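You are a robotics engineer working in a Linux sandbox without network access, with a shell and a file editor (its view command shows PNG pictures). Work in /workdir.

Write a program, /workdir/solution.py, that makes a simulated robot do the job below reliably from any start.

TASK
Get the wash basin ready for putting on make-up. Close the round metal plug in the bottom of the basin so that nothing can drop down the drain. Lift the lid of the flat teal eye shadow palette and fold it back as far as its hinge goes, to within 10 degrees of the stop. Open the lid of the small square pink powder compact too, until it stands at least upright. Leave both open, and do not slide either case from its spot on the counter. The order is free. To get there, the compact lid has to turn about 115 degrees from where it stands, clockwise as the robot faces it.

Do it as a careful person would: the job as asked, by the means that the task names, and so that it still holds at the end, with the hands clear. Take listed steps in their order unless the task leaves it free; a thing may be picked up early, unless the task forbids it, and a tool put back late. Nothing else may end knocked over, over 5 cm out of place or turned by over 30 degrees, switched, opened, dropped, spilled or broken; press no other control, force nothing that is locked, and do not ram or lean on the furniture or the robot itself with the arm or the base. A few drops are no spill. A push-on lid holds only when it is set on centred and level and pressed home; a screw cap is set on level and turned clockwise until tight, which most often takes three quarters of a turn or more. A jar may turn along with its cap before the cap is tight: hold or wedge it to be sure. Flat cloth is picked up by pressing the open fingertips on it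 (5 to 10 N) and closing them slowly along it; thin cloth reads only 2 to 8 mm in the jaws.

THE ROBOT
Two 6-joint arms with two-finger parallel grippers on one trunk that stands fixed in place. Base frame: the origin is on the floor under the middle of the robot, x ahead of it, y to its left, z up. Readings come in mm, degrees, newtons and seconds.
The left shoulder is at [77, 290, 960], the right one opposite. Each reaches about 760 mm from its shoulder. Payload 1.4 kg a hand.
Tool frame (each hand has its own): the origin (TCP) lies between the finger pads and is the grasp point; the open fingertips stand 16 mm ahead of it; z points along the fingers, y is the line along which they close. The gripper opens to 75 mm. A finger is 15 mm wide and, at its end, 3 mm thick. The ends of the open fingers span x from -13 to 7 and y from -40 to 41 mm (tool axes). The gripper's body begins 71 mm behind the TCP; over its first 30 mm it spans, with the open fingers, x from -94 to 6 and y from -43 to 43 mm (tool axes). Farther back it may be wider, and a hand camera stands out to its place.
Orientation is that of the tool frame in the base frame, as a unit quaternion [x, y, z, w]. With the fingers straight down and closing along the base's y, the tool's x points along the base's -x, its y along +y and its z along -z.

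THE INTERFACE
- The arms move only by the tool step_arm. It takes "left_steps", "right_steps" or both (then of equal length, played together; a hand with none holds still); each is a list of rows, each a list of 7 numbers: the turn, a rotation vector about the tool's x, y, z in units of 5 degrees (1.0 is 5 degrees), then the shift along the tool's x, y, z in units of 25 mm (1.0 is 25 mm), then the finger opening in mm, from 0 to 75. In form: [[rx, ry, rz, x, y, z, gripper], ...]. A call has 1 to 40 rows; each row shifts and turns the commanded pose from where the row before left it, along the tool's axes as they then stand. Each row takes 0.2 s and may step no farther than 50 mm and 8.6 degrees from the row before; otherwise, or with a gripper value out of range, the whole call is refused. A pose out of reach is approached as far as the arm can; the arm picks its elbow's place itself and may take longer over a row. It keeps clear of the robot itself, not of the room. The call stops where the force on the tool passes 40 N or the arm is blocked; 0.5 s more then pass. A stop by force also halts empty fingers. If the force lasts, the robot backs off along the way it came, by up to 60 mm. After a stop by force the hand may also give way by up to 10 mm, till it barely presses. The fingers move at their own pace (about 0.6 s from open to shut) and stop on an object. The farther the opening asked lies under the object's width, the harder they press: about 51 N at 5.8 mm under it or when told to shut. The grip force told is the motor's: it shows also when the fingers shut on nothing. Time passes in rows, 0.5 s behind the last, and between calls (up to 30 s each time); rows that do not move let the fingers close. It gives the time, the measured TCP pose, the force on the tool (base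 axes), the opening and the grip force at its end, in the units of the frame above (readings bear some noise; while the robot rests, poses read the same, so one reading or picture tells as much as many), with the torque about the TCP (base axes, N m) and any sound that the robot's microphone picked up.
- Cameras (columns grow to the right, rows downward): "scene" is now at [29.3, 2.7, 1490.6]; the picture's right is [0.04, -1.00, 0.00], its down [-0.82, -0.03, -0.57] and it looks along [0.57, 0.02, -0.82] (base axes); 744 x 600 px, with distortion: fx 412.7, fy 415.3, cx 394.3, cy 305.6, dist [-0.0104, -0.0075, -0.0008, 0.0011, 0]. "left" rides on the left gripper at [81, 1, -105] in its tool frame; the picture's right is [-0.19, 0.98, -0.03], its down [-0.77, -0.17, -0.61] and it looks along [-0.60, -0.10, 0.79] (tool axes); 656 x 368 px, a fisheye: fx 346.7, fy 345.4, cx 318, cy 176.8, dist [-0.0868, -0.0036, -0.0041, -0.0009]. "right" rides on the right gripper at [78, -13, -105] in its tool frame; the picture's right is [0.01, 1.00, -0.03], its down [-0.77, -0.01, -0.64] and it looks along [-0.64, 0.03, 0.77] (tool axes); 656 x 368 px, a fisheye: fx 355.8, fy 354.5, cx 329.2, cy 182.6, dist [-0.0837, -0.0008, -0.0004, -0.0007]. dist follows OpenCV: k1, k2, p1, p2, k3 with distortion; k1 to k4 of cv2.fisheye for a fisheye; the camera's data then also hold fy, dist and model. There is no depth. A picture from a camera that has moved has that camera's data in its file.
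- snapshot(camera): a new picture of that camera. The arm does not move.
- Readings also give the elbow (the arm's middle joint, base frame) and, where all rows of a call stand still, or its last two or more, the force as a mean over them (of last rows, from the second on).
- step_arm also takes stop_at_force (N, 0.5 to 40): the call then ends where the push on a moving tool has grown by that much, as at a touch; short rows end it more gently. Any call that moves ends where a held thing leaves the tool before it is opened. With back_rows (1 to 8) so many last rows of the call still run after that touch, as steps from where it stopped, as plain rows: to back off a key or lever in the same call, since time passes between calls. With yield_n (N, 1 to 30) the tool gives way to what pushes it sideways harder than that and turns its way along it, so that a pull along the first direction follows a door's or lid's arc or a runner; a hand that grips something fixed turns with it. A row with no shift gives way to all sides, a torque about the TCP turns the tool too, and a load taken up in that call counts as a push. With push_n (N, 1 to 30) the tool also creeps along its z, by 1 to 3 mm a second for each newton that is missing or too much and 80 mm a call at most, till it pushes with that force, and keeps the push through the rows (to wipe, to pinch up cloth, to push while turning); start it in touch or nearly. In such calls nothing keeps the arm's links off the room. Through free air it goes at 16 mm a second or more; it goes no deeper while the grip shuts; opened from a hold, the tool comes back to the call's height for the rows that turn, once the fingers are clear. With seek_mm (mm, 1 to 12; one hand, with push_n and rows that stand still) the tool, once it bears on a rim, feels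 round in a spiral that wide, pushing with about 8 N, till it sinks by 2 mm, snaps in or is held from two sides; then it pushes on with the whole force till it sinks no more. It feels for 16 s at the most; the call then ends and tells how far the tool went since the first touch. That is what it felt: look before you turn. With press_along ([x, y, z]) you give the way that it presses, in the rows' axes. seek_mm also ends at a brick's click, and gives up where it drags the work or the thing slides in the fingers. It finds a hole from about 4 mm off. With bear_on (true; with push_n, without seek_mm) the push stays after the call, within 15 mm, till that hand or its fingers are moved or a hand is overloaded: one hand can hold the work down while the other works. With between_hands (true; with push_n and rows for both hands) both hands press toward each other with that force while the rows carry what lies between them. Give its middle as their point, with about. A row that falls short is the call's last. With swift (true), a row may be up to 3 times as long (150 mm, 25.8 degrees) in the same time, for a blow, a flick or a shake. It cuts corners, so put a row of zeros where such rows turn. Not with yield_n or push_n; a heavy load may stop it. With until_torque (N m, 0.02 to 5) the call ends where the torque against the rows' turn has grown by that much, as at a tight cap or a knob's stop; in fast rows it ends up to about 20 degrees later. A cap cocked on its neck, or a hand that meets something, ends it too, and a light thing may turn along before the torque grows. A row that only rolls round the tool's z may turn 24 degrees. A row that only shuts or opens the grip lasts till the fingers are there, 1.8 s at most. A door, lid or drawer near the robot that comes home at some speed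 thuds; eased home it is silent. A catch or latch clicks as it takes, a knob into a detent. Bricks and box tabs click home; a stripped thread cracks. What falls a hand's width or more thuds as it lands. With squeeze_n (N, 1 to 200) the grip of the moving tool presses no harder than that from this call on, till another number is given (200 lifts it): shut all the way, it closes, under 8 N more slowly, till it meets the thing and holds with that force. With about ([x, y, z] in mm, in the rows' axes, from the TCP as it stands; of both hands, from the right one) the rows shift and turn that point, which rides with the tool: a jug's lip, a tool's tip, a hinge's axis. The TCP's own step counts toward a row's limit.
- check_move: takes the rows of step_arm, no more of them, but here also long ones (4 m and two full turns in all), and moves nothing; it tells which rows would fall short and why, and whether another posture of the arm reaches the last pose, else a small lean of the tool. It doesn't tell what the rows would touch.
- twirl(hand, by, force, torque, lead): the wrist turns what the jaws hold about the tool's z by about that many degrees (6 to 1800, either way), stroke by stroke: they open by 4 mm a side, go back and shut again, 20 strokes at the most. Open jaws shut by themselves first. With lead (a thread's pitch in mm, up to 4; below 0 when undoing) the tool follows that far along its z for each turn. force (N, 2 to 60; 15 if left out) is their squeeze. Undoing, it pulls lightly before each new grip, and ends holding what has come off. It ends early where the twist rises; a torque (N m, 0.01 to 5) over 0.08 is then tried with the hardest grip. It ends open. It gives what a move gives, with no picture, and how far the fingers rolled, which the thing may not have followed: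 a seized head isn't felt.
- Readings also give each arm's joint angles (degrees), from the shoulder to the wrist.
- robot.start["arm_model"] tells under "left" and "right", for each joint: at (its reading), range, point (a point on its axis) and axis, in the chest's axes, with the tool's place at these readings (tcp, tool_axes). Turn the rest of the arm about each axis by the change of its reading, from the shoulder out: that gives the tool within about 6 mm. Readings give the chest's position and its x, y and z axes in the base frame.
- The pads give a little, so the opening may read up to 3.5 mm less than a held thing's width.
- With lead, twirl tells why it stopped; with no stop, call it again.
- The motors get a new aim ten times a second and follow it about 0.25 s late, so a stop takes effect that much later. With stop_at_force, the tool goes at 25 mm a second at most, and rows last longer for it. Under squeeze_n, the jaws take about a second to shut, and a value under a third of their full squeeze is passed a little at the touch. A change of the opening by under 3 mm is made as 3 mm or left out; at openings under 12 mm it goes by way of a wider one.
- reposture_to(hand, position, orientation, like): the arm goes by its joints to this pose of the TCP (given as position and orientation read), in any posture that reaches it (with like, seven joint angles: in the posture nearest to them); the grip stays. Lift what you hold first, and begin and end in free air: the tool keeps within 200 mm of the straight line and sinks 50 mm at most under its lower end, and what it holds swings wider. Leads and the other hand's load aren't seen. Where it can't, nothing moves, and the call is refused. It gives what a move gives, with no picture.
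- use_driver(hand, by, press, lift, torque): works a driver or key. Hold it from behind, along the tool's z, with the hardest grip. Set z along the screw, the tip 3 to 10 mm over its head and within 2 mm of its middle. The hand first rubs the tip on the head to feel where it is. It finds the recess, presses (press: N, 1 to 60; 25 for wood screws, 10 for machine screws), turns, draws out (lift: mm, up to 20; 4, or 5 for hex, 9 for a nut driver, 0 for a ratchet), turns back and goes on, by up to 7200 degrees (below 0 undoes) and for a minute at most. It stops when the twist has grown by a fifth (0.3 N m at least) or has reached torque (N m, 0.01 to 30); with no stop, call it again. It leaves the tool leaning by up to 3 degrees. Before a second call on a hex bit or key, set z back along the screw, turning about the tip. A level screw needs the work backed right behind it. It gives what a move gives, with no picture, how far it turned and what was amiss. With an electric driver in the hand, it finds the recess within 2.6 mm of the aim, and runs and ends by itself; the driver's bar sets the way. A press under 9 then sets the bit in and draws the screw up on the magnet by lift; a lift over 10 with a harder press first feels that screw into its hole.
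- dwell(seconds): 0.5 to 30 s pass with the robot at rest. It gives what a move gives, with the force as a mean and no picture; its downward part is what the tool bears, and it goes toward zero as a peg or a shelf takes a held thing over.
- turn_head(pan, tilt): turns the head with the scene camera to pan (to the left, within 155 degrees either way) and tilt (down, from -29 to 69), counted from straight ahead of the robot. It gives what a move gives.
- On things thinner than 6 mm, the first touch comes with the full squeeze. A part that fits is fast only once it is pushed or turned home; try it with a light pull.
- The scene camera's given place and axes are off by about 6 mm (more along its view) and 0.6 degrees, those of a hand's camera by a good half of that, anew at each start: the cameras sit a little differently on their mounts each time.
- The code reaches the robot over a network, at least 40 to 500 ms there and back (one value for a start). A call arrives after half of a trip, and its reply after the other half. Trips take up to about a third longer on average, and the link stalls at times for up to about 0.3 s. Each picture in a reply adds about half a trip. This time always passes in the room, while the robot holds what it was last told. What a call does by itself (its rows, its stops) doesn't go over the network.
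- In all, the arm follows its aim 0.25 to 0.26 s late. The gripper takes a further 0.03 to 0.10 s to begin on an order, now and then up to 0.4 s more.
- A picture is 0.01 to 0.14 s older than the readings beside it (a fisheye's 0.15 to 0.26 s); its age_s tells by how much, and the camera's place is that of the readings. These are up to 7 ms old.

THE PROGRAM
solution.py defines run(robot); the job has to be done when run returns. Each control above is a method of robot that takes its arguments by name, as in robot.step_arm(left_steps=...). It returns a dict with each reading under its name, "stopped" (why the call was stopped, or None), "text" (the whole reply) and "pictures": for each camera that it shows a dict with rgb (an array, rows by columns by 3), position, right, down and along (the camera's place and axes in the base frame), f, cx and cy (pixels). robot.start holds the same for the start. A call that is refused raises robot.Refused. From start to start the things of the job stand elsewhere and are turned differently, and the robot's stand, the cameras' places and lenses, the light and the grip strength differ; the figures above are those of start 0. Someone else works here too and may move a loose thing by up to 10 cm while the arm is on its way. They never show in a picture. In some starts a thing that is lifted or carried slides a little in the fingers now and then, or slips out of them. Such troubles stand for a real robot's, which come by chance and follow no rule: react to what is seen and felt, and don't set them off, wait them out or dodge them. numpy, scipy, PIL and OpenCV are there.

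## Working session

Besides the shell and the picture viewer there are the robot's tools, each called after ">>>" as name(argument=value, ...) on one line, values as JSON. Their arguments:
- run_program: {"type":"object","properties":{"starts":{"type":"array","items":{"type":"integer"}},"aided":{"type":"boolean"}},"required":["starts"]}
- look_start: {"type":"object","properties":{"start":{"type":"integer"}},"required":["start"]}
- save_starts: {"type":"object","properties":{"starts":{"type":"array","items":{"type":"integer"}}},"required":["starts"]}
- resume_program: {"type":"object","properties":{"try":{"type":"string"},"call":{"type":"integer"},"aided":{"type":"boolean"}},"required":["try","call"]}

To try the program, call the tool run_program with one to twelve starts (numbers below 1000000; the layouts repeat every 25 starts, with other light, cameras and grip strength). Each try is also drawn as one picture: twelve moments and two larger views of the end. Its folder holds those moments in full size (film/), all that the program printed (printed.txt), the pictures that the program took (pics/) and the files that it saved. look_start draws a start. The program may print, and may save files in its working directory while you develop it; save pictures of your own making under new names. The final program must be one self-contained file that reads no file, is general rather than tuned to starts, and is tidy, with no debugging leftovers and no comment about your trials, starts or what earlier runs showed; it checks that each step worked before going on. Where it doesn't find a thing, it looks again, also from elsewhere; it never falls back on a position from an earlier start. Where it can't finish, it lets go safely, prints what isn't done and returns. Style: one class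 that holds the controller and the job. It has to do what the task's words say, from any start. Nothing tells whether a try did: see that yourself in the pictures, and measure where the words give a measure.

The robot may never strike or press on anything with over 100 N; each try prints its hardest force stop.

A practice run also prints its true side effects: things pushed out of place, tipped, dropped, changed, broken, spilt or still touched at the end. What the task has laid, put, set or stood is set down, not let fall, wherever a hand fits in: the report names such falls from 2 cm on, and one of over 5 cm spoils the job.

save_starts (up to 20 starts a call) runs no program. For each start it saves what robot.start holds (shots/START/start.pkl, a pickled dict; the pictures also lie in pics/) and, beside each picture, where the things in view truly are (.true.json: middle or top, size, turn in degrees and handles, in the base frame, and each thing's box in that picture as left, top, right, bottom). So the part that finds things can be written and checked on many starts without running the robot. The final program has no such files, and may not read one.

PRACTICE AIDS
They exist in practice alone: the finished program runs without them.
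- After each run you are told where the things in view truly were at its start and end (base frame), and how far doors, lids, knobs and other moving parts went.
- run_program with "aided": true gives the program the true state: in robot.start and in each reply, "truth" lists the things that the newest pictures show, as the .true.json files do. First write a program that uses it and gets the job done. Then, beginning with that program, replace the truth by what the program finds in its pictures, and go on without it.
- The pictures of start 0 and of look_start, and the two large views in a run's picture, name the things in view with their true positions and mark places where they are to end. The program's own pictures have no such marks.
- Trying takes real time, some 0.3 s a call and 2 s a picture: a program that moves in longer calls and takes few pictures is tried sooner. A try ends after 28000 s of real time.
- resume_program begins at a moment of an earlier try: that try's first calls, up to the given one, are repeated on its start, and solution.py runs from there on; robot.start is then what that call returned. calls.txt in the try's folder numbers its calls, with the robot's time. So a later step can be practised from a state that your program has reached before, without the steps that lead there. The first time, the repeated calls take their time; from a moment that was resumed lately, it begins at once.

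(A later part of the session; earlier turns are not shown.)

```bash
cd /workdir; ls; ls src dev runs | head -150; wc -l src/*
```

```text
dev
pics
runs
shots
solution.py
src
start0
dev:
a1.py
a2.py
a3.py
c.png
c1.py
cam.py
crop.py
e1.py
e10.py
e11.py
e12.py
e13.py
e14.py
e15.py
e16.py
e17.py
e18.py
e2.py
e3.py
e4.py
e5.py
e6.py
e7.py
e8.py
e9.py
fits.py
geo.py
j1.py
j2.py
kin.py
last
lay.png
lay.py
lays.py
lg.py
lg2.py
lib0.py
lib1.py
lib2.py
m0.png
m1.png
m2.png
m3.png
mk
mont.py
o1.py
o2.py
o3.py
o4.py
o5.py
p1.py
q.py
q2.py
summ.py
t.png
t2.png
t_left.png
t_right.png
tile.py
vis0.py
vw.py

runs:
002_start1
004_start0
005_start0
006_start0
007_start0
008_start0
009_start20
010_start20
011_start20
012_start20
013_start20
014_start20
015_start20
016_start20
017_start20
018_start20
019_start20
020_start20
021_start20
022_start20
023_start17
024_start3
025_start5
026_start5
027_start23
028_start23
029_start20
030_start23
031_start1
032_start1
033_start1
034_start1
035_start17
036_start17
037_start17
038_start17
039_start20
040_start20
041_start20
042_start8
043_start20
044_start0
044_start1
044_start11
044_start14
044_start18
044_start2
044_start23
044_start24
044_start3
044_start5
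044_start6
044_start9
045_start6
046_start6
047_start6

src:
a_head.py
b_view.py
c_robot.py
d_job.py
dbg.py
e_case.py
mk
  126 src/a_head.py
  289 src/b_view.py
  203 src/c_robot.py
   65 src/d_job.py
   47 src/dbg.py
  102 src/e_case.py
   11 src/mk
  843 total
```

```bash
cd /workdir; cat src/a_head.py; cat src/c_robot.py
```

```text
"""Closes the basin's plug and opens the eye shadow palette and the powder compact.

Lengths are in mm, angles in degrees, poses are 4 x 4 matrices. A case's frame lies in the middle
of its underside: x along the hinge, y toward the tab, z up.
"""
from itertools import product
from types import SimpleNamespace

import cv2
import numpy as np
from scipy.optimize import least_squares
from scipy.spatial.transform import Rotation

X, Y, Z = np.eye(3)
ORIGIN = np.zeros(3)
HANDS = ("left", "right")
OTHER = {"left": "right", "right": "left"}
MIRROR = {"left": -1, "right": 1}
JOINT_RANGE = np.array([[-148, 173], [-88, 118], [2, 175], [-88, 88], [2, 178], [-118, 118]], float)
JOINT_STIFFNESS = np.array([80, 80, 80, 10, 10, 10.0])  # N m per radian
JOINT_PLAY = np.array([[-0.27, -0.85, -0.2, -0.45, -0.22, -0.3], [0.2, 0.42, 0.4, 0.1, 0.3, 0.35]])
PARKED = np.array([12, -32, 97, 10, 70, 0.0])
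TIP = np.array([0, 0, 16.0])
# Spheres (x, y, z, radius) round the gripper's body, the wrist and the camera, in the tool frame.
HAND_SPHERES = np.array([[x, y, z, 14] for x, z in ((-76, -72), (-8, -48), (-16, -76)) for y in (-46, 46)]
                        + [[-44, 0, -122, 32], [-44, 0, -166, 42], [42, 0, -112, 16], [85, 0, -108, 22]], float)


def unit(v):
    return np.asarray(v, float) / np.linalg.norm(v, axis=-1, keepdims=True)


def pose(position=ORIGIN, rotation=np.eye(3)):
    result = np.eye(4)
    result[:3, :3], result[:3, 3] = rotation, position
    return result


def turn(axis, degrees, about=ORIGIN):
    rotation = Rotation.from_rotvec(unit(axis) * np.radians(degrees)).as_matrix()
    return pose(about - rotation @ about, rotation)


def axes(z, x):
    """Rotation with this z axis and an x axis as near as can be to the one given."""
    z = unit(z)
    x = unit(x - z * (x @ z))
    return np.column_stack([x, np.cross(z, x), z])


def apply(frame, points):
    return np.asarray(points, float) @ frame[:3, :3].T + frame[:3, 3]


def inverse(frame):
    return pose(-frame[:3, :3].T @ frame[:3, 3], frame[:3, :3].T)


def twist(frame):
    """The rotation vector of a pose, in degrees."""
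    return np.degrees(Rotation.from_matrix(frame[:3, :3]).as_rotvec())


def nudge(x, about=ORIGIN):
    """Pose that turns by the rotation vector x[3:6] about a point and shifts by x[:3]."""
    rotation = Rotation.from_rotvec(np.radians(x[3:6])).as_matrix()
    return pose(x[:3] + about - rotation @ about, rotation)


def spin(index, radians):
    """Rotation about the x, y or z axis."""
    c, s = np.cos(radians), np.sin(radians)
    i, j = (index + 1) % 3, (index + 2) % 3
    result = np.eye(3)
    result[i, i], result[j, j], result[j, i], result[i, j] = c, c, s, -s
    return result


def from_box(points, low, high):
    return np.linalg.norm(np.maximum(0, np.maximum(np.subtract(low, points), points - high)), axis=-1)


WRIST_TO_TOOL = pose([166.3, 0, -44], spin(1, np.pi / 2))


def shoulder(hand):
    return np.array([60, -300 * MIRROR[hand], 960.0])


def chain(hand, joints):
    """Forward kinematics: the tool's pose, and a point on and the axis of each joint."""
    s, q = MIRROR[hand], np.radians(joints)
    links = (([0, 0, 0], 2, s, 0), ([20, 0, 0], 1, 1, 0), ([0, 0, 264], 1, 1, np.pi / 2),
             ([245, 0, 60], 1, 1, 0), ([74, 0, 0], 2, -s, np.pi / 2), ([0, 0, 0], 0, s, 0))
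    point, rotation, points, directions = shoulder(hand), np.eye(3), [], []
    for angle, (offset, index, sign, zero) in zip(q, links):
        point = point + rotation @ offset
        points.append(point)
        directions.append(sign * rotation[:, index])
        rotation = rotation @ spin(index, sign * (angle - zero))
    return pose(point, rotation) @ WRIST_TO_TOOL, np.array(points), np.array(directions)


def joints_for(hand, tool):
    """Inverse kinematics; holds NaN where the pose is out of reach."""
    s, wrist = MIRROR[hand], tool @ inverse(WRIST_TO_TOOL)
    w = wrist[:3, 3] - shoulder(hand)
    yaw = np.arctan2(w[1], w[0])
    local = spin(2, -yaw) @ wrist[:3, :3]
    pitch, swing = np.arctan2(-local[2, 0], local[0, 0]), np.arcsin(np.clip(local[1, 0], -1, 1))
    rest = (spin(1, pitch) @ spin(2, swing)).T @ local
    out, up = np.hypot(w[0], w[1]) - 20 - 74 * np.cos(pitch), w[2] + 74 * np.sin(pitch)
    upper, fore = 264, np.hypot(245, 60)
    cosine = (out ** 2 + up ** 2 - upper ** 2 - fore ** 2) / (2 * upper * fore)
    bend = np.arccos(cosine) if abs(cosine) <= 1 else np.nan
    lift = np.arctan2(out, up) - np.arctan2(fore * np.sin(bend), upper + fore * np.cos(bend))
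    elbow = bend + np.arctan2(60, 245)
    return np.degrees([s * yaw, lift, elbow, pitch - lift - elbow + np.pi / 2, np.pi / 2 - s * swing,
                       s * np.arctan2(rest[2, 1], rest[1, 1])])


def jacobian(hand, joints, point):
    """Motion of a tool point (mm per radian) and turn of the tool, for each joint."""
    tool, points, directions = chain(hand, joints)
    return np.vstack([np.cross(directions, apply(tool, point) - points).T, directions.T])


class Basin:
    """The controller and the job."""

    def __init__(self, robot):
        self.robot = robot
        self.state = dict(robot.start)
        self.aim = {hand: self.tool(hand) for hand in HANDS}
        self.opening = {hand: 75.0 for hand in HANDS}
        self.play = {hand: JOINT_PLAY.copy() for hand in HANDS}
        self.mount = {}
        self.brightest = {hand: self.view(hand).rgb.max(-1) for hand in HANDS}
        self.room = None
        self.bottle_front = 20

    # ---- readings

    def tool(self, hand):
        return pose(self.state[hand + "_position"], Rotation.from_quat(self.state[hand + "_orientation"]).as_matrix())

    def joints(self, hand):
        read = np.delete(self.state[hand + "_joint angles"], 2)
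        return read + np.clip(np.nan_to_num(joints_for(hand, self.tool(hand)) - read), -0.3, 0.3) / 3

    def width(self, hand):
        return self.state[hand + "_gripper_width"]

    def lag(self, hand):
        """How far each joint stays behind its aim."""
        return joints_for(hand, self.aim[hand]) - self.joints(hand)

    def force(self, hand, point=TIP):
        """The force that the hand exerts at a tool point, from the give of its joints."""
        weight = 1 / np.array([0.4, 1, 0.5, 0.06, 0.06, 0.06])
        torque = np.radians(self.lag(hand)) * JOINT_STIFFNESS
        lever = jacobian(hand, self.joints(hand), point)[:3].T / 1000
        return np.linalg.lstsq(lever * weight[:, None], torque * weight, rcond=None)[0]

    def look(self, name):
        self.state.update(self.robot.snapshot(camera=name))
        view = self.view(name)
        if name in HANDS and self.width(name) > 74.3:
            self.brightest[name] = np.maximum(self.brightest[name], view.rgb.max(-1))
        return view

    def view(self, name):
        shot = self.state["pictures"][name]
        u, _, v = np.linalg.svd(np.column_stack([shot["right"], shot["down"], shot["along"]]))
        camera = self.tool(name) @ self.mount[name] if name in self.mount else pose(shot["position"], u @ v)
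        return SimpleNamespace(name=name, rgb=np.asarray(shot["rgb"], np.float32), camera=camera,
                               dist=np.array(shot["dist"], float), fisheye=shot["model"] == "fisheye",
                               matrix=np.array([[shot["f"], 0, shot["cx"]], [0, shot["fy"], shot["cy"]], [0, 0, 1]]))

    # ---- motion

    def follow(self, paths, **options):
        """Plays a list of poses for each hand named. Returns why it stopped early, or None."""
        count = max(len(path) for path in paths.values())
        for first in range(0, count, 40):
            steps, aims = {}, {}
            for hand, path in paths.items():
                aims[hand], steps[hand + "_steps"] = self.aim[hand], []
                for index in range(first, min(count, first + 40)):
                    target = path[min(index, len(path) - 1)]
                    change = inverse(aims[hand]) @ target
                    steps[hand + "_steps"].append(np.r_[twist(change) / 5, change[:3, 3] / 25, self.opening[hand]].tolist())
                    aims[hand] = target
            self.state.update(self.robot.step_arm(**steps, **options))
            self.aim.update(aims)
            reason = self.state["stopped"] or ("out of reach" if "out of reach" in self.state["text"] else None)
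            if reason:
                self.aim.update({hand: self.tool(hand) for hand in paths})
                return reason
        return None

    def line(self, hand, *targets, mm=25, degrees=6):
        """Poses on straight lines from the hand's aim through the targets."""
        start, path = self.aim[hand], []
        for target in targets:
            shift, spun = target[:3, 3] - start[:3, 3], twist(target @ inverse(start))
            count = int(max(np.linalg.norm(shift) / mm, np.linalg.norm(spun) / degrees)) + 1
            path += [nudge(np.r_[shift, spun] * step / count, start[:3, 3]) @ start for step in range(1, count + 1)]
            start = target
        return path

    def sweep(self, hand, *postures):
        """Poses that take the joints evenly from the hand's aim through the postures."""
        start, path = joints_for(hand, self.aim[hand]), []
        for posture in postures:
            count = int(np.abs(posture - start).max() / 5) + 1
            path += [chain(hand, q)[0] for q in np.linspace(start, posture, count + 1)[1:]]
            start = posture
        return self.line(hand, *path, mm=48, degrees=8.4)

    def move(self, hand, *targets, mm=25, degrees=6, **options):
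        return self.follow({hand: self.line(hand, *targets, mm=mm, degrees=degrees)}, **options)

    def grip(self, hand, opening, **options):
        self.opening[hand] = float(opening)
        self.follow({hand: [self.aim[hand]] * 2}, **options)
        return self.width(hand)

    def settle(self, hand, target, point=TIP, tries=2, within=0.7, mm=8):
        """Brings a tool point to its place in the target pose, allowing for the joints' friction."""
        goal = apply(target, point)
        for _ in range(tries):
            q, (low, high) = self.joints(hand), self.play[hand]
            here = apply(self.tool(hand), point)
            change = joints_for(hand, target) - q
            if np.isnan(change).any():
                raise RuntimeError("a pose is out of reach")
            change *= np.abs(change) > [0.5, 0.5, 0.12, 0.08, 0.08, 0.4]
            rest = goal - here - apply(chain(hand, q + change)[0], point) + apply(chain(hand, q)[0], point)
            light = np.radians(jacobian(hand, q + change, point)[:3]) * [0, 0, 1, 1, 1, 0]
            change += light.T @ np.linalg.solve(light @ light.T + 0.3 * np.eye(3), rest)
            lead = np.where(change > 0.06, high, np.where(change < -0.06, low, np.clip(self.lag(hand), low + 0.1, high - 0.1)))
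            count = int(np.linalg.norm(goal - here) / mm) + 1
            path = [chain(hand, q + lead + change * min(1, step / count))[0] for step in range(1, count + 3)]
            if self.move(hand, *path, mm=45) or "leant" in self.state["text"]:
                raise RuntimeError(f"the {hand} arm is in something's way")
            moved, lag = (self.joints(hand) - q) * np.sign(change), self.lag(hand)
            for j in np.flatnonzero((np.abs(change) > 0.2) | ((np.abs(change) > 0.06) & (moved > 0.12))):
                side = int(change[j] > 0)
                self.play[hand][side, j] += np.clip(0.7 * (lag[j] - self.play[hand][side, j]), -0.5, 0.5)
            if np.linalg.norm(apply(self.tool(hand), point) - goal) < within:
                return

    @staticmethod
    def loaded(hand, tool, force, point=TIP, torque=ORIGIN):
        """The aim at which the hand, staying in this pose, exerts a force at a tool point."""
        q = joints_for(hand, tool)
        effort = jacobian(hand, q, point).T @ np.r_[force / 1000, torque]
        return chain(hand, q + np.degrees(effort / JOINT_STIFFNESS))[0]

    # ---- planning

    @staticmethod
    def spheres(hand, posture):
        """Centres and radii of spheres that cover the arm down to the gripper's body."""
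        tool, points, directions = chain(hand, posture)
        motor = apply(pose(points[4], axes(-MIRROR[hand] * directions[4], directions[3])), list(product((-17, 17), (-17, 17), [81])))
        centres = np.vstack([apply(tool, HAND_SPHERES[:, :3]), motor, np.linspace(points[2], points[3], 5)])
        return centres, np.r_[HAND_SPHERES[:, 3], [16] * 4, 50, [42] * 4]

    def room_gap(self, points):
        """Distance of points from the robot's table, the walls and the fittings behind the bowl."""
        p = apply(inverse(self.room), points)
        taps = from_box(p, [60, -115, 0], [220, 60, 95])
        shelf = from_box(p, [135, -270, 215], [220, -85, 440])
        bottle = from_box(p, [self.bottle_front, -250, 0], [220, -155, 185])
        switches = from_box(p, [-290, 315, 360], [-190, 340, 440])
        table = from_box(points, [-200, -520, 880], [200, 520, 922])
        return np.min([340 - p[:, 1], 205 - p[:, 0], taps, shelf, bottle, switches, table], axis=0)

    def clearance(self, hand, posture):
        """The arm's distance from the room; the counter, whose height is seen best, counts as 15 mm lower."""
        centres, radii = self.spheres(hand, posture)
        counter = from_box(apply(inverse(self.room), centres), [-230, -285, -800], [220, 340, 0]) + 15
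        return (np.minimum(self.room_gap(centres), counter) - radii).min()

    @staticmethod
    def slack(posture):
        """Degrees left to the nearest joint limit or to the stretched elbow."""
        if np.isnan(posture).any():
            return -90
        return min((posture - JOINT_RANGE[:, 0]).min(), (JOINT_RANGE[:, 1] - posture).min(), posture[2] - 18)

    def viewpoints(self, hand, target, distance=230):
        """Postures from which the hand's camera sees a point, the best first."""
        found = []
        for azimuth, elevation, roll, more in product(range(0, 360, 20), (40, 50, 60, 70), (-60, -30, 0, 30, 60), (0, 60)):
            sight = spin(2, np.radians(azimuth)) @ spin(1, np.radians(elevation)) @ X
            rotation = axes(sight, -Z) @ spin(2, np.radians(roll)) @ spin(1, np.radians(45))
            posture = joints_for(hand, pose(target - (distance + more) * sight - rotation @ HAND_SPHERES[-1, :3], rotation))
            if self.slack(posture) > 6 and self.clearance(hand, posture) > 35:
                found.append((0.15 * abs(roll) + 0.15 * more + 0.05 * abs(posture[5]) - elevation, posture))
        return [posture for _, posture in sorted(found, key=lambda item: item[0])]

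    def arm_gap(self, postures):
        (first, r1), (second, r2) = (self.spheres(hand, postures[hand]) for hand in HANDS)
        return (np.linalg.norm(first[:, None] - second, axis=-1) - r1[:, None] - r2).min()

    def travel(self, hand, goal, load=12):
        """Takes the arm to a posture, drawing it in on the way as far as the room demands."""
        def gap(posture):
            tips = apply(chain(hand, posture)[0], [[0, -38, 10], [0, 38, 10]])
            free = np.minimum(self.room_gap(tips), tips[:, 2] - self.room[2, 3] - 40).min() - load
            arms = self.arm_gap({hand: posture, OTHER[hand]: self.joints(OTHER[hand])})
            return min(self.clearance(hand, posture), free, arms)

        def margin(route):
            gaps = np.array([gap(q) for a, b in zip(route, route[1:]) for q in np.linspace(a, b, 9)])
            return min(0, gaps.min() - min(gaps[0], gaps[-1], 30) + 2) + 0.3 * min(0, gaps[10:17].min() - 35)

        start = self.joints(hand)
        routes = [[start, start + share * (PARKED - start), goal + share * (PARKED - goal), goal]
                  for amount in (0, 0.15, 0.3, 0.5, 0.8) for share in amount * np.array([[0, 1, 1, 0, 0, 0], [1, 1, 1, 1, 1, 0]])]
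        reason = self.follow({hand: self.sweep(hand, *max(routes, key=margin)[1:])})
        if reason:
            raise RuntimeError(f"the {hand} arm was stopped on its way: {reason}")

    def park(self, *hands):
        self.follow({hand: self.sweep(hand, PARKED) for hand in hands})
```

```bash
cd /workdir; cat src/b_view.py
```

```text
def project(view, points):
    """Pixels of points that are given in the camera's frame."""
    x, y, z = np.moveaxis(np.asarray(points, float), -1, 0)
    d = view.dist
    if view.fisheye:
        radius = np.hypot(x, y) + 1e-9
        angle = np.arctan2(radius, z)
        gain = angle * np.polyval([*d[::-1], 1], np.minimum(angle, 1.3) ** 2) / radius
        u, v = x * gain, y * gain
    else:
        a, b = x / z, y / z
        r2 = a * a + b * b
        gain = 1 + r2 * (d[0] + r2 * (d[1] + r2 * d[4]))
        u = a * gain + 2 * d[2] * a * b + d[3] * (r2 + 2 * a * a)
        v = b * gain + 2 * d[3] * a * b + d[2] * (r2 + 2 * b * b)
    return np.stack([u, v], -1) * view.matrix[[0, 1], [0, 1]] + view.matrix[:2, 2]


def rays(view, pixels):
    """Directions of pixels in the camera's frame."""
    undistort = cv2.fisheye.undistortPoints if view.fisheye else cv2.undistortPoints
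    flat = undistort(np.asarray(pixels, float).reshape(-1, 1, 2), view.matrix, view.dist)[:, 0]
    return unit(np.c_[flat, np.ones(len(flat))])


def on_level(view, pixels, height, frame=np.eye(4)):
    """Where the rays of pixels meet the plane z = height of a frame, in that frame."""
    camera = inverse(frame) @ view.camera
    directions = rays(view, pixels) @ camera[:3, :3].T
    return camera[:3, 3] + directions * ((height - camera[2, 3]) / directions[:, 2:])


def sample(image, pixels):
    pixels = np.asarray(pixels, np.float32)
    return cv2.remap(image, pixels[..., 0], pixels[..., 1], cv2.INTER_LINEAR, borderMode=cv2.BORDER_REPLICATE)


CASE_SIZE = {"palette": (130, 70), "compact": (60, 55)}
BASE_TOP, HINGE_HEIGHT, LID_TOP, TAB_LENGTH = 11, 11.7, 19, 4
USUAL_COUNTER_HEIGHT, PLUG_DEPTH = 800, 113


def tint(view, kind):
    """How teal or how pink each pixel is, whatever its brightness."""
    r, g, b = np.moveaxis(np.log(cv2.GaussianBlur(view.rgb, (0, 0), 0.7) + 12), -1, 0)
    return 1.5 * r + 0.7 * b - 2.2 * g if kind == "compact" else 0.85 * g + 0.15 * b - r


def rounded_box(width, depth, bottom, top, radius=2.5):
    angles = np.radians([0, 30, 60, 90])
    ball = np.array([[np.cos(e) * np.cos(a), np.cos(e) * np.sin(a), np.sin(e)] for e in angles[:3] for a in angles] + [Z])
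    corner = np.array([width, depth, top - bottom]) / 2 + radius * (ball - 1)
    return np.vstack([corner * signs for signs in product((-1, 1), repeat=3)]) + Z * (top + bottom) / 2


def hinge(case):
    return np.array([0, -CASE_SIZE[case.kind][1] / 2, HINGE_HEIGHT]) * case.scale


def lid_swing(case, angle):
    """The lid's motion from shut, in the case's frame."""
    return turn(X, angle, hinge(case))


def case_pixels(view, case, points):
    """Pixels of points of the unscaled, shut case; those above the base ride on the lid."""
    scaled = points * case.scale
    placed = np.where(points[..., 2:] > BASE_TOP + 0.1, apply(lid_swing(case, case.lid), scaled), scaled)
    return project(view, apply(inverse(view.camera) @ case.frame, placed))


def outline(view, case, count=120):
    """Points of the case on its outline in a view, with their pixels and outward normals."""
    spans = [(0, BASE_TOP), (HINGE_HEIGHT, LID_TOP)] if case.lid else [(0, LID_TOP)]
    parts = []
    for span in spans:
        box = rounded_box(*CASE_SIZE[case.kind], *span)
        placed = apply(lid_swing(case, case.lid * (span[0] > 0)), box * case.scale)
        seen = apply(inverse(view.camera) @ case.frame, placed)
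        seen = seen @ axes(seen.mean(0), X)
        flat = (1000 * seen[:, :2] / seen[:, 2:]).astype(np.float32)
        ring = cv2.convexHull(flat, returnPoints=False)[:, 0]
        ring = np.r_[ring, ring[0]]
        length = np.r_[0, np.cumsum(np.linalg.norm(np.diff(flat[ring], axis=0), axis=1))]
        stations = np.linspace(0, length[-1], count, endpoint=False)
        k = np.searchsorted(length, stations, "right") - 1
        edge = box[ring[k + 1]] - box[ring[k]]
        points = box[ring[k]] + edge * ((stations - length[k]) / np.diff(length)[k])[:, None]
        pixels = case_pixels(view, case, points)
        normals = unit(case_pixels(view, case, points + 1e-3 * edge) - pixels) @ [[0, -1], [1, 0]]
        parts.append((points, pixels, normals * np.sign(((pixels - pixels.mean(0)) * normals).sum())))
    if len(parts) == 2:
        shapes = [part[1].astype(np.float32) for part in parts[::-1]]
        free = [np.array([cv2.pointPolygonTest(shape, tuple(p), True) < -2 for p in part[1].tolist()])
                for part, shape in zip(parts, shapes)]
        parts = [[item[keep] for item in part] for part, keep in zip(parts, free)]
    return [np.vstack(items) for items in zip(*parts)]


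def case_mask(view, kind, centre, radius):
    """The case-coloured patch near a pixel, and the tint that parts it from its ground."""
    shade = tint(view, kind)
    smooth = cv2.GaussianBlur(shade, (0, 0), 2.5 if view.fisheye else 1.2)
    rows, columns = np.indices(shade.shape)
    near = np.hypot(columns - centre[0], rows - centre[1]) < radius
    if near.sum() < 500:
        return None, 0
    ground, peak = np.percentile(smooth, 50), smooth[near].max()
    if peak - ground < 0.2:
        return None, 0
    _, labels = cv2.connectedComponents((smooth > ground + min(0.55 * (peak - ground), 0.4)).astype(np.uint8))
    mask = labels == 1 + np.argmax(np.bincount(labels[near])[1:])
    return mask, ground + min(0.6 * (np.median(shade[mask]) - ground), 0.36)


def find_edges(view, shade, level, pixels, normals, reach):
    """How far along each normal the case's colour ends, and which of these edges can be trusted."""
    steps = np.arange(-reach - 4, reach + 4.1, 0.5)
    probes = pixels[:, None] + normals[:, None] * steps[:, None]
    profile = sample(shade, probes)
    best = np.argmax(np.cumsum(np.clip((profile - level) / 0.1, -0.5, 1), 1), 1)
    valid = (best >= 8) & (best < len(steps) - 9)
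    window = np.clip(best, 8, len(steps) - 10)[:, None] + np.arange(-6, 10)
    tints = np.take_along_axis(profile, window, 1)
    colours = np.take_along_axis(sample(view.rgb, probes), window[..., None], 1)
    inner, outer = tints[:, :3].mean(1), tints[:, -3:].mean(1)
    paint, ground = colours[:, 1:5].mean(1), unit(colours[:, -3:].mean(1) + 0.1)
    own = paint - ground * (paint * ground).sum(1)[:, None]
    share = np.clip((colours[:, 3:-3] * own[:, None]).sum(-1) / ((own ** 2).sum(1)[:, None] + 0.1), 0, 1)
    offsets = steps[window[:, 3]] + 0.5 * share.sum(1)
    found = pixels + normals * offsets[:, None]
    valid &= (inner - outer > 0.15) & (found > 4).all(1) & (found < np.array(shade.shape[::-1]) - 5).all(1)
    dark = colours[:, -3:].max((1, 2)) < 0.55 * colours[:, :3].max((1, 2))
    return offsets, valid & ~(dark & (reach > 5))


def fit_case(view, case, doubt=(12, 4), lid_doubt=0, reaches=(30, 16, 8, 5, 3)):
    """The case moved until its outline matches the view; support is the share that then does."""
    centre = apply(case.frame, Z * BASE_TOP)
    pixels = outline(view, case)[1]
    mask, level = case_mask(view, case.kind, pixels.mean(0), np.ptp(pixels, axis=0).max() / 2 + reaches[0])
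    shade = tint(view, case.kind)
    spread = np.r_[np.repeat(doubt, 6 // len(doubt)), lid_doubt]

    def moved(x):
        return changed(case, frame=nudge(x * spread, centre) @ case.frame, lid=case.lid + x[6] * lid_doubt)

    x, misses = np.zeros(7), np.array([np.inf])
    for reach in reaches if mask is not None else ():
        points, pixels, normals = outline(view, moved(x))
        offsets, valid = find_edges(view, shade, level, pixels, normals, reach)
        points, normals, found = points[valid], normals[valid], (pixels + normals * offsets[:, None])[valid]

        def gaps(x):
            return ((case_pixels(view, moved(x), points) - found) * normals).sum(1)

        def cost(x):
            scaled = gaps(x) / max(0.7, reach / 8)
            return np.r_[np.sign(scaled) * np.sqrt(np.log1p(scaled ** 2)), x]

        x = least_squares(cost, x, max_nfev=25, xtol=1e-4, ftol=1e-4).x
        shown = ((pixels > 4) & (pixels < np.array(shade.shape[::-1]) - 5)).all(1).sum()
        misses = np.r_[np.abs(gaps(x)), np.full(max(0, max(shown, len(pixels) // 2) - len(points)), np.inf)]
    return changed(moved(x), support=np.mean(misses < 1.5), miss=np.minimum(misses, 2).mean())


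def changed(thing, **news):
    return SimpleNamespace(**{**vars(thing), **news})


def pixels_of(view, points):
    return project(view, apply(inverse(view.camera), points))


def plan_view(view, image, centre, half, step):
    """An image redrawn as seen from above on the level of a point, and the place of each pixel."""
    span = np.arange(-half, half + step / 2, step)
    places = np.stack(np.meshgrid(span, span, [0.0]), -1)[:, :, 0] + centre
    return sample(image, pixels_of(view, places)), places


def spot_case(view, kind, level):
    """Finds a shut case in the head's view on a counter of about this height, or None."""
    width, depth = CASE_SIZE[kind]
    shade, places = plan_view(view, tint(view, kind), [560, 200, level + BASE_TOP], 630, 3)
    pixels = pixels_of(view, places)
    shown = (pixels > 0).all(-1) & (pixels < view.rgb.shape[1::-1]).all(-1) & (np.abs(places[..., 0] - 560) < 320)
    core = cv2.erode(cv2.GaussianBlur(shade, (0, 0), 2.5), np.ones((7, 7)))
    around = cv2.resize(cv2.medianBlur(cv2.resize(shade, None, fx=0.1, fy=0.1, interpolation=cv2.INTER_AREA), 5), shade.shape[::-1])
    lift = np.where(shown, core - around, 0)
    if lift.max() < 0.2:
        return None
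    near = np.linalg.norm(places - places.reshape(-1, 3)[lift.argmax()], axis=-1) < width
    centre = places[near & (lift > lift.max() / 2)].mean(0) - BASE_TOP * Z
    fits = [fit_case(view, SimpleNamespace(kind=kind, scale=1.0, lid=0, frame=pose(centre, spin(2, yaw))),
                     (40, 40, 40, 0.01, 0.01, 25), reaches=(12, 5, 3, 2)) for yaw in np.radians(range(0, 180, 30))]
    best = max(fits, key=lambda fit: fit.support - 0.2 * fit.miss)
    return rescaled(view, best, (view.camera[2, 3] - level) / (view.camera[2, 3] - best.frame[2, 3])) if best.support > 0.8 else None


def rescaled(view, case, scale):
    """The case of another size that looks the same in this view."""
    eye = view.camera[:3, 3]
    return changed(case, scale=scale, frame=pose(eye + (case.frame[:3, 3] - eye) * scale / case.scale, case.frame[:3, :3]))


def tab_evidence(view, case):
    """How much the middle of the front, left, back and right edge stands out as gold."""
    r, g, b = np.moveaxis(np.log(cv2.GaussianBlur(view.rgb, (0, 0), 0.6) + 12), -1, 0)
    gold, scores = (r + g) / 2 - b, []
    for quarter in range(4):
        edge = CASE_SIZE[case.kind][1 - quarter % 2] / 2
        grid = np.stack(np.meshgrid(np.arange(-20, 20.1), edge + np.arange(-1, 7.1, 0.5), [16.0]), -1)[:, :, 0]
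        patch = cv2.blur(sample(gold, case_pixels(view, case, grid @ spin(2, quarter * np.pi / 2).T)), (1, 3))
        middle = np.minimum(patch[:, 14:20].mean(1), patch[:, 21:27].mean(1))
        scores.append(max(0, (middle - np.maximum(patch[:, 2:10].mean(1), patch[:, 31:39].mean(1))).max()))
    return np.array(scores) * ([1, 1, 1, 1] if case.kind == "compact" else [1, 0, 1, 0])


def spot_plug(view, guess, reach):
    """The middle of the grey disc in the bowl near a guessed place, and how clearly it shows."""
    logs, places = plan_view(view, np.log(view.rgb + 12), guess, reach + 44, 1.5)
    r, g, b = np.moveaxis(logs - np.median(logs, (0, 1)), -1, 0)
    grey = np.clip(b - (r + g) / 2 - 2 * np.maximum(0, np.abs(r - g) - 0.15), -0.05, 0.3)
    radius = 1.5 * np.hypot(*np.mgrid[-29:30, -29:30])
    sector = np.floor(np.arctan2(*np.mgrid[-29:30, -29:30]) / np.pi * 4) % 8

    def mean(where):
        return cv2.filter2D(grey, -1, np.float32(where / where.sum()))

    steps = np.sort([mean((radius > 10) & (radius < 24) & (sector == k)) - mean((radius > 28) & (radius < 42) & (sector == k))
                     for k in range(8)], axis=0)
    score = np.where(np.linalg.norm(places - guess, axis=-1) < reach, steps[:5].mean(0), 0)
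    return places.reshape(-1, 3)[score.argmax()], score.max()


def edge_heading(view, centre):
    """The direction, up to quarter turns, of the level edges round a point, in radians."""
    light, places = plan_view(view, np.log(view.rgb.mean(-1) + 12), centre, 380, 2.5)
    light = cv2.GaussianBlur(light, (0, 0), 1.2)
    slope = cv2.Scharr(light, -1, 1, 0) + 1j * cv2.Scharr(light, -1, 0, 1)
    keep = (places[..., 0] > 290) & (np.linalg.norm(places - centre, axis=-1) < 380) & (np.abs(slope) > 0.5)
    slope, flat = slope[keep], (places[keep] - centre) @ [1, 1j, 0]
    headings, scores = np.radians(np.arange(0, 180, 0.5)), []
    for heading in headings:
        along = np.abs(np.sin(np.angle(slope) - heading)) < 0.12
        lines = np.bincount(((flat[along] * np.exp(-1j * heading)).real / 5 + 80).astype(int))
        scores.append((lines ** 2.0).sum())
    return headings[np.argmax(np.sqrt(scores[:180]) + np.sqrt(scores[180:]))]


def fingertip_pixel(light, guess):
    """The topmost point of the dark finger near a pixel."""
    zoom, corner = 4, guess - 22
    grid = np.stack(np.meshgrid(np.arange(44 * zoom), np.arange(56 * zoom)), -1) / zoom + corner
    patch = sample(cv2.GaussianBlur(light, (0, 0), 0.6), grid)
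    dark, bright = np.percentile(patch, 4), np.median(patch[:25 * zoom])
    for _ in range(2):
        _, labels, stats, _ = cv2.connectedComponentsWithStats((patch <= (dark + bright) / 2).astype(np.uint8))
        finger = labels == 1 + np.argmax(stats[1:, cv2.CC_STAT_AREA])
        top = np.argmax(finger.sum(1) >= 2 * zoom)
        column = np.average(np.arange(44 * zoom), weights=finger[top:top + 3 * zoom].sum(0) + 1e-9)
        bright = np.median(patch[max(0, top - 5 * zoom):max(1, top - 2 * zoom), max(0, int(column) - 4 * zoom):int(column) + 4 * zoom])
        bright = max(bright, dark + 1)
    return corner + np.array([column, top]) / zoom


def fit_mount(view, light, mount):
    """The camera's pose on the hand, corrected by where the open fingertips show."""
    tips = np.array([[5.5, -39.6, 16], [5.5, 39.6, 16]])
    seen = np.array([fingertip_pixel(light, guess) for guess in project(view, apply(inverse(mount), tips))])

    def moved(x):
        return nudge(x * np.repeat([2.5, 0.3], 3), mount[:3, 3]) @ mount

    def cost(x):
        return np.r_[(project(view, apply(inverse(moved(x)), tips)) - seen).ravel() / 0.4, x]

    return moved(least_squares(cost, np.zeros(6)).x)


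def astride(point, lean, side, up=1, across=Y):
    """Tool pose with the jaws across a level axis and the deepest corner of the fingertips at a point's height."""
    along = np.cross(across, Z)
    rotation = axes(np.sin(np.radians(lean)) * along - up * np.cos(np.radians(lean)) * Z, side * along)
    return pose(point - rotation @ TIP + up * 5.5 * abs(rotation[2, 0]) * Z, rotation)

AJAR = 35
```

```bash
cd /workdir; cat src/d_job.py src/e_case.py; cat src/dbg.py src/mk dev/j2.py
```

```text
    # ---- finding things

    def spot(self, kind):
        """Finds a shut case with the head's camera, turning the head and the arms aside if need be."""
        for attempt, pan in enumerate((None, 15, 45, -15)):
            if pan is not None:
                self.state.update(self.robot.turn_head(pan=pan, tilt=52))
            if attempt > 1:
                self.follow({hand: self.sweep(hand, PARKED - [0, 0, 8 * attempt, 0, 0, 0]) for hand in HANDS})
            view = self.look("scene")
            case = spot_case(view, kind, USUAL_COUNTER_HEIGHT)
            if case is not None:
                return changed(case, tab=tab_evidence(view, case))
        raise RuntimeError(f"the {kind} is nowhere to be seen")

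    def survey(self):
        """Sets the room's frame: over the plug on the counter's level, x toward the taps."""
        self.park(*HANDS)
        palette, compact = (self.spot(kind).frame[:3, 3] for kind in CASE_SIZE)
        view = self.view("scene")
        plug, clearness = spot_plug(view, (palette + compact) / 2 - PLUG_DEPTH * Z, 230)
        if clearness < 0.025:
            raise RuntimeError("the plug is nowhere to be seen")
        heading = edge_heading(view, plug + PLUG_DEPTH * Z)
        turns = [spin(2, heading + quarter * np.pi / 2) for quarter in range(4)]
        self.room = pose(plug + PLUG_DEPTH * Z, max(turns, key=lambda r: r[:, 1] @ (palette - compact)))
        self.bottle_front = max(20, apply(inverse(self.room), compact)[0] + 55)

    def calibrate(self, hand):
        self.mount.pop(hand, None)
        view = self.look(hand)
        self.mount[hand] = fit_mount(view, self.brightest[hand], inverse(self.tool(hand)) @ view.camera)

    def track(self, hand, case, doubt=(4, 1.5), least=0.4, **options):
        """The case as a new picture from the hand shows it, in the frame of that arm's readings."""
        view = self.look(hand)
        fit = fit_case(view, case, doubt, reaches=(12, 6, 4, 3), **options)
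        if fit.support < 0.8:
            shifts = [ORIGIN] + [side * doubt[0] * view.camera[:3, axis] for axis in (0, 1) for side in (-1.5, 1.5)]
            others = [fit_case(view, changed(case, frame=pose(shift) @ case.frame), doubt, **options) for shift in shifts]
            fit = min([fit] + others, key=lambda other: other.miss + 0.05 * (other is not fit))
        if fit.support < least:
            raise RuntimeError(f"the {hand} camera has lost the {case.kind}")
        return fit

    def inspect(self, kind):
        """Finds a case and, from close by, the side that bears its tab."""
        case = self.spot(kind)
        centre = apply(case.frame, LID_TOP * Z)
        hand = min(HANDS, key=lambda h: np.linalg.norm(centre - shoulder(h)))
        postures, tab = self.viewpoints(hand, centre), case.tab
        for _ in range(4):
            if not postures:
                break
            self.travel(hand, postures[0])
            self.calibrate(hand)
            close = self.track(hand, case, (12, 3), least=0.6)
            tab = tab + tab_evidence(self.view(hand), close)
            if np.diff(np.sort(tab))[-1] > 0.12:
                break
            eyes = [apply(chain(hand, q)[0], HAND_SPHERES[-1, :3]) for q in postures]
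            postures = [q for q, eye in zip(postures, eyes) if np.linalg.norm(eye - eyes[0]) > 50]
        return changed(case, frame=case.frame @ turn(Z, 90 * np.argmax(tab)))

    # ---- gripping a case

    @staticmethod
    def depth_grip(case, x, lean, side, up=1, roll=0):
        """A pinch across the case's depth, from above (up = 1) on the lid or from below on the base."""
        tab = TAB_LENGTH * (up > 0 and abs(x) < 5)
        height = 12 * case.scale - 0.5 * abs(roll) if up > 0 else 7.5 * case.scale
        point = np.array([x, tab / 2, height])
        return SimpleNamespace(frame=turn(X, roll, point) @ astride(point, lean, side, up), point=point, up=up, roll=roll,
                               span=CASE_SIZE[case.kind][1] + tab, cost=0.1 * abs(lean) + 0.15 * abs(x) + 1.5 * abs(roll))

    def lid_grips(self, case):
        if case.kind == "compact":
            places, rolls = [0], [0]
        else:
            end = CASE_SIZE[case.kind][0] * case.scale / 2 - 10
            places, rolls = [side * x for x in (21, 36, end) for side in (-1, 1)], (-8, -4, 0, 4, 8)
        return [self.depth_grip(case, x, lean, side, roll=roll)
                for x, lean, side, roll in product(places, range(-60, 61, 4), (1, -1), rolls)]

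    def best_grip(self, frame, grips, hands=HANDS):
        """The hand and the grip that suit a case in this pose best."""
        best = SimpleNamespace(score=-np.inf)
        for grip, hand in product(sorted(grips, key=lambda grip: grip.cost), hands):
            posture = joints_for(hand, frame @ grip.frame)
            slack = self.slack(posture)
            score = min(slack, 25) - 2 * max(0, 14 - slack) - grip.cost
            if slack > 3 and score > best.score:
                gap = self.clearance(hand, posture)
                score -= max(0, 35 - gap) + 5 * max(0, 19 - gap)
                if gap > 0 and score > best.score:
                    best = changed(grip, hand=hand, score=score)
        if best.score == -np.inf:
            raise RuntimeError("no grip is within reach")
        return best

    def close_in(self, case, grip):
        """Brings the open jaws astride the case. Where they barely fit, one finger goes first and feels for its side."""
        hand, out = grip.hand, grip.up * Z
        depth = abs(LID_TOP * case.scale * (grip.up > 0) - grip.point[2])
        spare = 75 - grip.span * case.scale
        hover, deep = pose(out * (depth + 12)) @ grip.frame, pose(-out) @ grip.frame
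        if spare < 14:
            lead = -1 if grip.roll < 0 else 1
            first = grip.point - 37.5 * lead * Y
            level = turn(X, -grip.roll, grip.point) @ grip.frame
            beside = pose(out * (depth - 5) + spare / 2 * lead * Y) @ turn(X, 8 * lead * grip.up, first) @ level
            hover = pose(14 * out - 5 * lead * Y) @ beside
        for rise in (12, 0):
            self.settle(hand, case.frame @ pose(rise * out) @ hover, tries=1, mm=15)
            case = self.track(hand, case)
        if spare < 14:
            for gap in (4, -0.5):
                self.settle(hand, case.frame @ pose(-gap * lead * Y) @ beside, tries=1)
                case = self.track(hand, case, (2, 1))
            deep = pose((spare / 2 + 2) * lead * Y) @ deep
        self.settle(hand, case.frame @ deep, tries=1, mm=2)
        return self.track(hand, case, (2, 1))

    def pinch(self, case, grip):
        """Pinches the case across its depth, which also tells its size."""
        hand = grip.hand
        case = self.close_in(case, grip)
        width = self.grip(hand, 0, squeeze_n=20) + 0.4
        if abs(width / grip.span / case.scale - 1) > 0.06:
            raise RuntimeError(f"the {hand} hand has missed the {case.kind}")
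        self.grip(hand, 0, squeeze_n=200)
        return self.track(hand, rescaled(self.view(hand), case, width / grip.span), (2, 1.5))

    # ---- working with both hands

    def meeting(self, holder, held, grips):
        """A posture in which the holder offers the case, and the other hand's grip on it."""
        hand, found = OTHER[holder], []
        now = self.joints(holder)
        for rotation in Rotation.random(500, 1).as_matrix():
            for y, z in product((-80, 0, 80), (1060, 1150)) if rotation[2, 2] > -0.3 else ():
                frame = pose([380, y, z], rotation)
                offer = joints_for(holder, frame @ inverse(held))
                ease = min(self.slack(offer), 35)
                for grip in grips if ease > 15 else ():
                    take = joints_for(hand, frame @ grip.frame)
                    score = ease + min(self.slack(take), 45) - grip.cost - 0.05 * np.abs(offer - now).sum()
                    found.append((score, frame, offer, take, grip))
        for _, frame, offer, take, grip in sorted(found, key=lambda item: -item[0]):
            postures = [take] + [joints_for(hand, frame @ tool) for tool in grip.also]
            if self.clearance(holder, offer) > 40 and all(
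                    self.slack(q) > 10 and self.clearance(hand, q) > 40 and self.arm_gap({holder: offer, hand: q}) > 20
                    for q in postures):
                return offer, changed(grip, hand=hand)
        raise RuntimeError("the hands find no place to meet")

    def base_grips(self, case, upper):
        """Pinches from below that pass the fingers of the upper grip."""
        x = upper.point[0] - 22 * np.sign(upper.point[0])
        grips = [self.depth_grip(case, x, lean, side, up=-1) for lean in (-30, -15, 0, 15, 30) for side in (1, -1)]
        return [changed(grip, also=[pose(-70 * Z) @ grip.frame, lid_swing(case, -AJAR) @ grip.frame]) for grip in grips]

    def unlatch(self, case, hand):
        """Swings the base, which this hand holds, away from the lid."""
        frame = self.aim[hand] @ inverse(self.tool(hand)) @ case.frame
        self.move(hand, *[frame @ lid_swing(case, -angle) @ inverse(frame) @ self.aim[hand] for angle in np.linspace(0, AJAR, 15)])

import pickle,time,traceback
np.set_printoptions(precision=1,suppress=True,linewidth=200)
class Spy:
    def __init__(s,r): s.r=r;s.start=r.start;s.Refused=r.Refused;s.n=0;s.truth={};s.note(r.start)
    def note(s,res):
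        for t in res.get('truth',[]) or []:
            n=t['name']
            if n=='compact lid': n='plid' if np.linalg.norm(np.subtract(t['handles'][0],t['pivot']))>65 else 'clid'
            s.truth[n]=dict(t,n=s.n)
    def __getattr__(s,k):
        def f(**a):
            res=getattr(s.r,k)(**a);s.n+=1;s.note(res)
            for l in res['text'].split('\n'):
                if k!='snapshot' and l.strip() and not l.startswith(('left_','right_','time_s','chest','head','stops so')) and 'allow a turn' not in l: print(s.n,'TEXT',l[:150])
            return res
        return f
class Dev(Basin):
    LOG=[];VIEWS=[];MARKS={}
    def follow(s,paths,**k):
        r=Basin.follow(s,paths,**k)
        for h in paths: s.LOG.append(dict(n=s.robot.n,t=s.state['time_s'],h=h,aim=s.aim[h],tool=s.tool(h),q=s.joints(h),lag=s.lag(h),g=s.width(h),stop=r))
        return r
    def look(s,name):
        v=Basin.look(s,name)
        s.VIEWS.append(dict(v.__dict__,rgb=v.rgb.astype(np.uint8),n=s.robot.n,truth=dict(s.robot.truth),tools={h:s.tool(h) for h in HANDS},widths={h:s.width(h) for h in HANDS}))
        return v
    def track(s,h,case,*a,**k):
        try: f=Basin.track(s,h,case,*a,**k)
        finally: s.VIEWS[-1]['guess']=vars(case)
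        s.VIEWS[-1]['fit']=vars(f);T=inverse(f.frame)@s.tool(h);y=T[:3,1]*np.sign(T[np.argmax(np.abs(T[:3,1])),1]);t=s.robot.truth.get(f.kind[0]+'lid',{})
        print(s.robot.n,h[0],f'sup {f.support:.2f} k {f.scale:.3f} lid {f.lid:.0f} tip',apply(T,TIP),'y',np.degrees(y).round(1),'g',s.width(h),'| true',*np.array(t.get('pivot',[]),int),t.get('now'))
        return f
    def mark(s,tag,**extra):
        print('MARK',tag,s.robot.n,s.state['time_s'])
        s.MARKS[tag]=(s.state['time_s'],pickle.dumps(dict({k:v for k,v in s.__dict__.items() if k not in('robot','state')},**extra)))
    def true_room(s):
        T=s.robot.truth;o=np.array(T['basin stopper']['centre'],float);v=np.array(T['tip-out tray']['axis'],float);v=unit(v*np.sign(v[1]))
        return pose(o+97*Z,np.column_stack([np.cross(v,Z),v,Z]))
    def tell(s,*names):
        print('     true',*[' '.join(f'{k} {t[k]}' for k in('centre','now','yaw','tilt') if k in t)+' |' for t in(s.robot.truth.get(n,{}) for n in names)])
def run(robot):
    b=Dev(Spy(robot))
    if 'RESUME' in globals(): b.__dict__.update(pickle.loads(RESUME))
    try: job(b)
    except Exception: print(traceback.format_exc()[-900:])
    pickle.dump(dict(log=b.LOG,marks=b.MARKS),open('log.pkl','wb'));pickle.dump(b.VIEWS,open('views.pkl','wb'));print(' '*1600)
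#!/bin/sh
# mk job [run mark]
cd /workdir; cat src/[a-z]_*.py src/dbg.py dev/$1.py > solution.py
[ -n "$2" ] && python - $2 $3 <<'P'
import sys,glob,pickle
d=glob.glob('/workdir/runs/%s*'%sys.argv[1])[0]
t,s=pickle.load(open(d+'/log.pkl','rb'))['marks'][sys.argv[2]]
open('/workdir/solution.py','a').write('\nRESUME=%r\nFROM=%r\n'%(s,sys.argv[2]))
print(d,'call',[l.split()[0] for l in open(d+'/calls.txt') if l.split()[0].isdigit() and abs(float(l.split()[1])-t)<.06])
P
exit 0
def job(b):
  st=globals().get('FROM','')
  if not st:
    b.survey();print(inverse(b.true_room())@b.room[:,3]);b.calibrate('right')
    case=b.inspect('palette');g=b.best_grip(case.frame,b.lid_grips(case));h=g.hand;print(g.point,g.frame[:3,2]*100,g.score)
    b.travel(h,joints_for(h,case.frame@pose(20*Z-30*g.frame[:3,2])@g.frame));b.calibrate(h)
    case=b.track(h,case,(12,3))
    case=b.pinch(case,g);b.home=case
    held=inverse(b.tool(h))@case.frame
    b.move(h,pose(40*Z-30*b.aim[h][:3,2])@b.aim[h],mm=10)
    c2=b.track(h,changed(case,frame=b.tool(h)@held));b.case=case;b.g=g;b.held=inverse(b.tool(h))@c2.frame;b.mark('up');st='up'
  h=b.g.hand;o=OTHER[h]
  if st=='up':
    t0=time.time();q,g2=b.meeting(h,b.held,b.base_grips(b.case,b.g));print(q,time.time()-t0)
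    b.travel(h,q,60);case=changed(b.case,frame=b.tool(h)@b.held);print('up',case.frame[:3,2],'n',case.frame[:3,1])
    b.travel(o,joints_for(o,case.frame@g2.also[0]));b.calibrate(o)
    case=b.track(o,case,(18,4));b.case=b.pinch(case,g2);b.mark('both');st='both'
  if st=='both':
    b.look('scene');b.unlatch(b.case,o);b.look('scene');b.look(h);b.look(o);b.tell('plid');print(b.lag(h),b.lag(o),b.width(h),b.width(o));b.mark('ajar')
```

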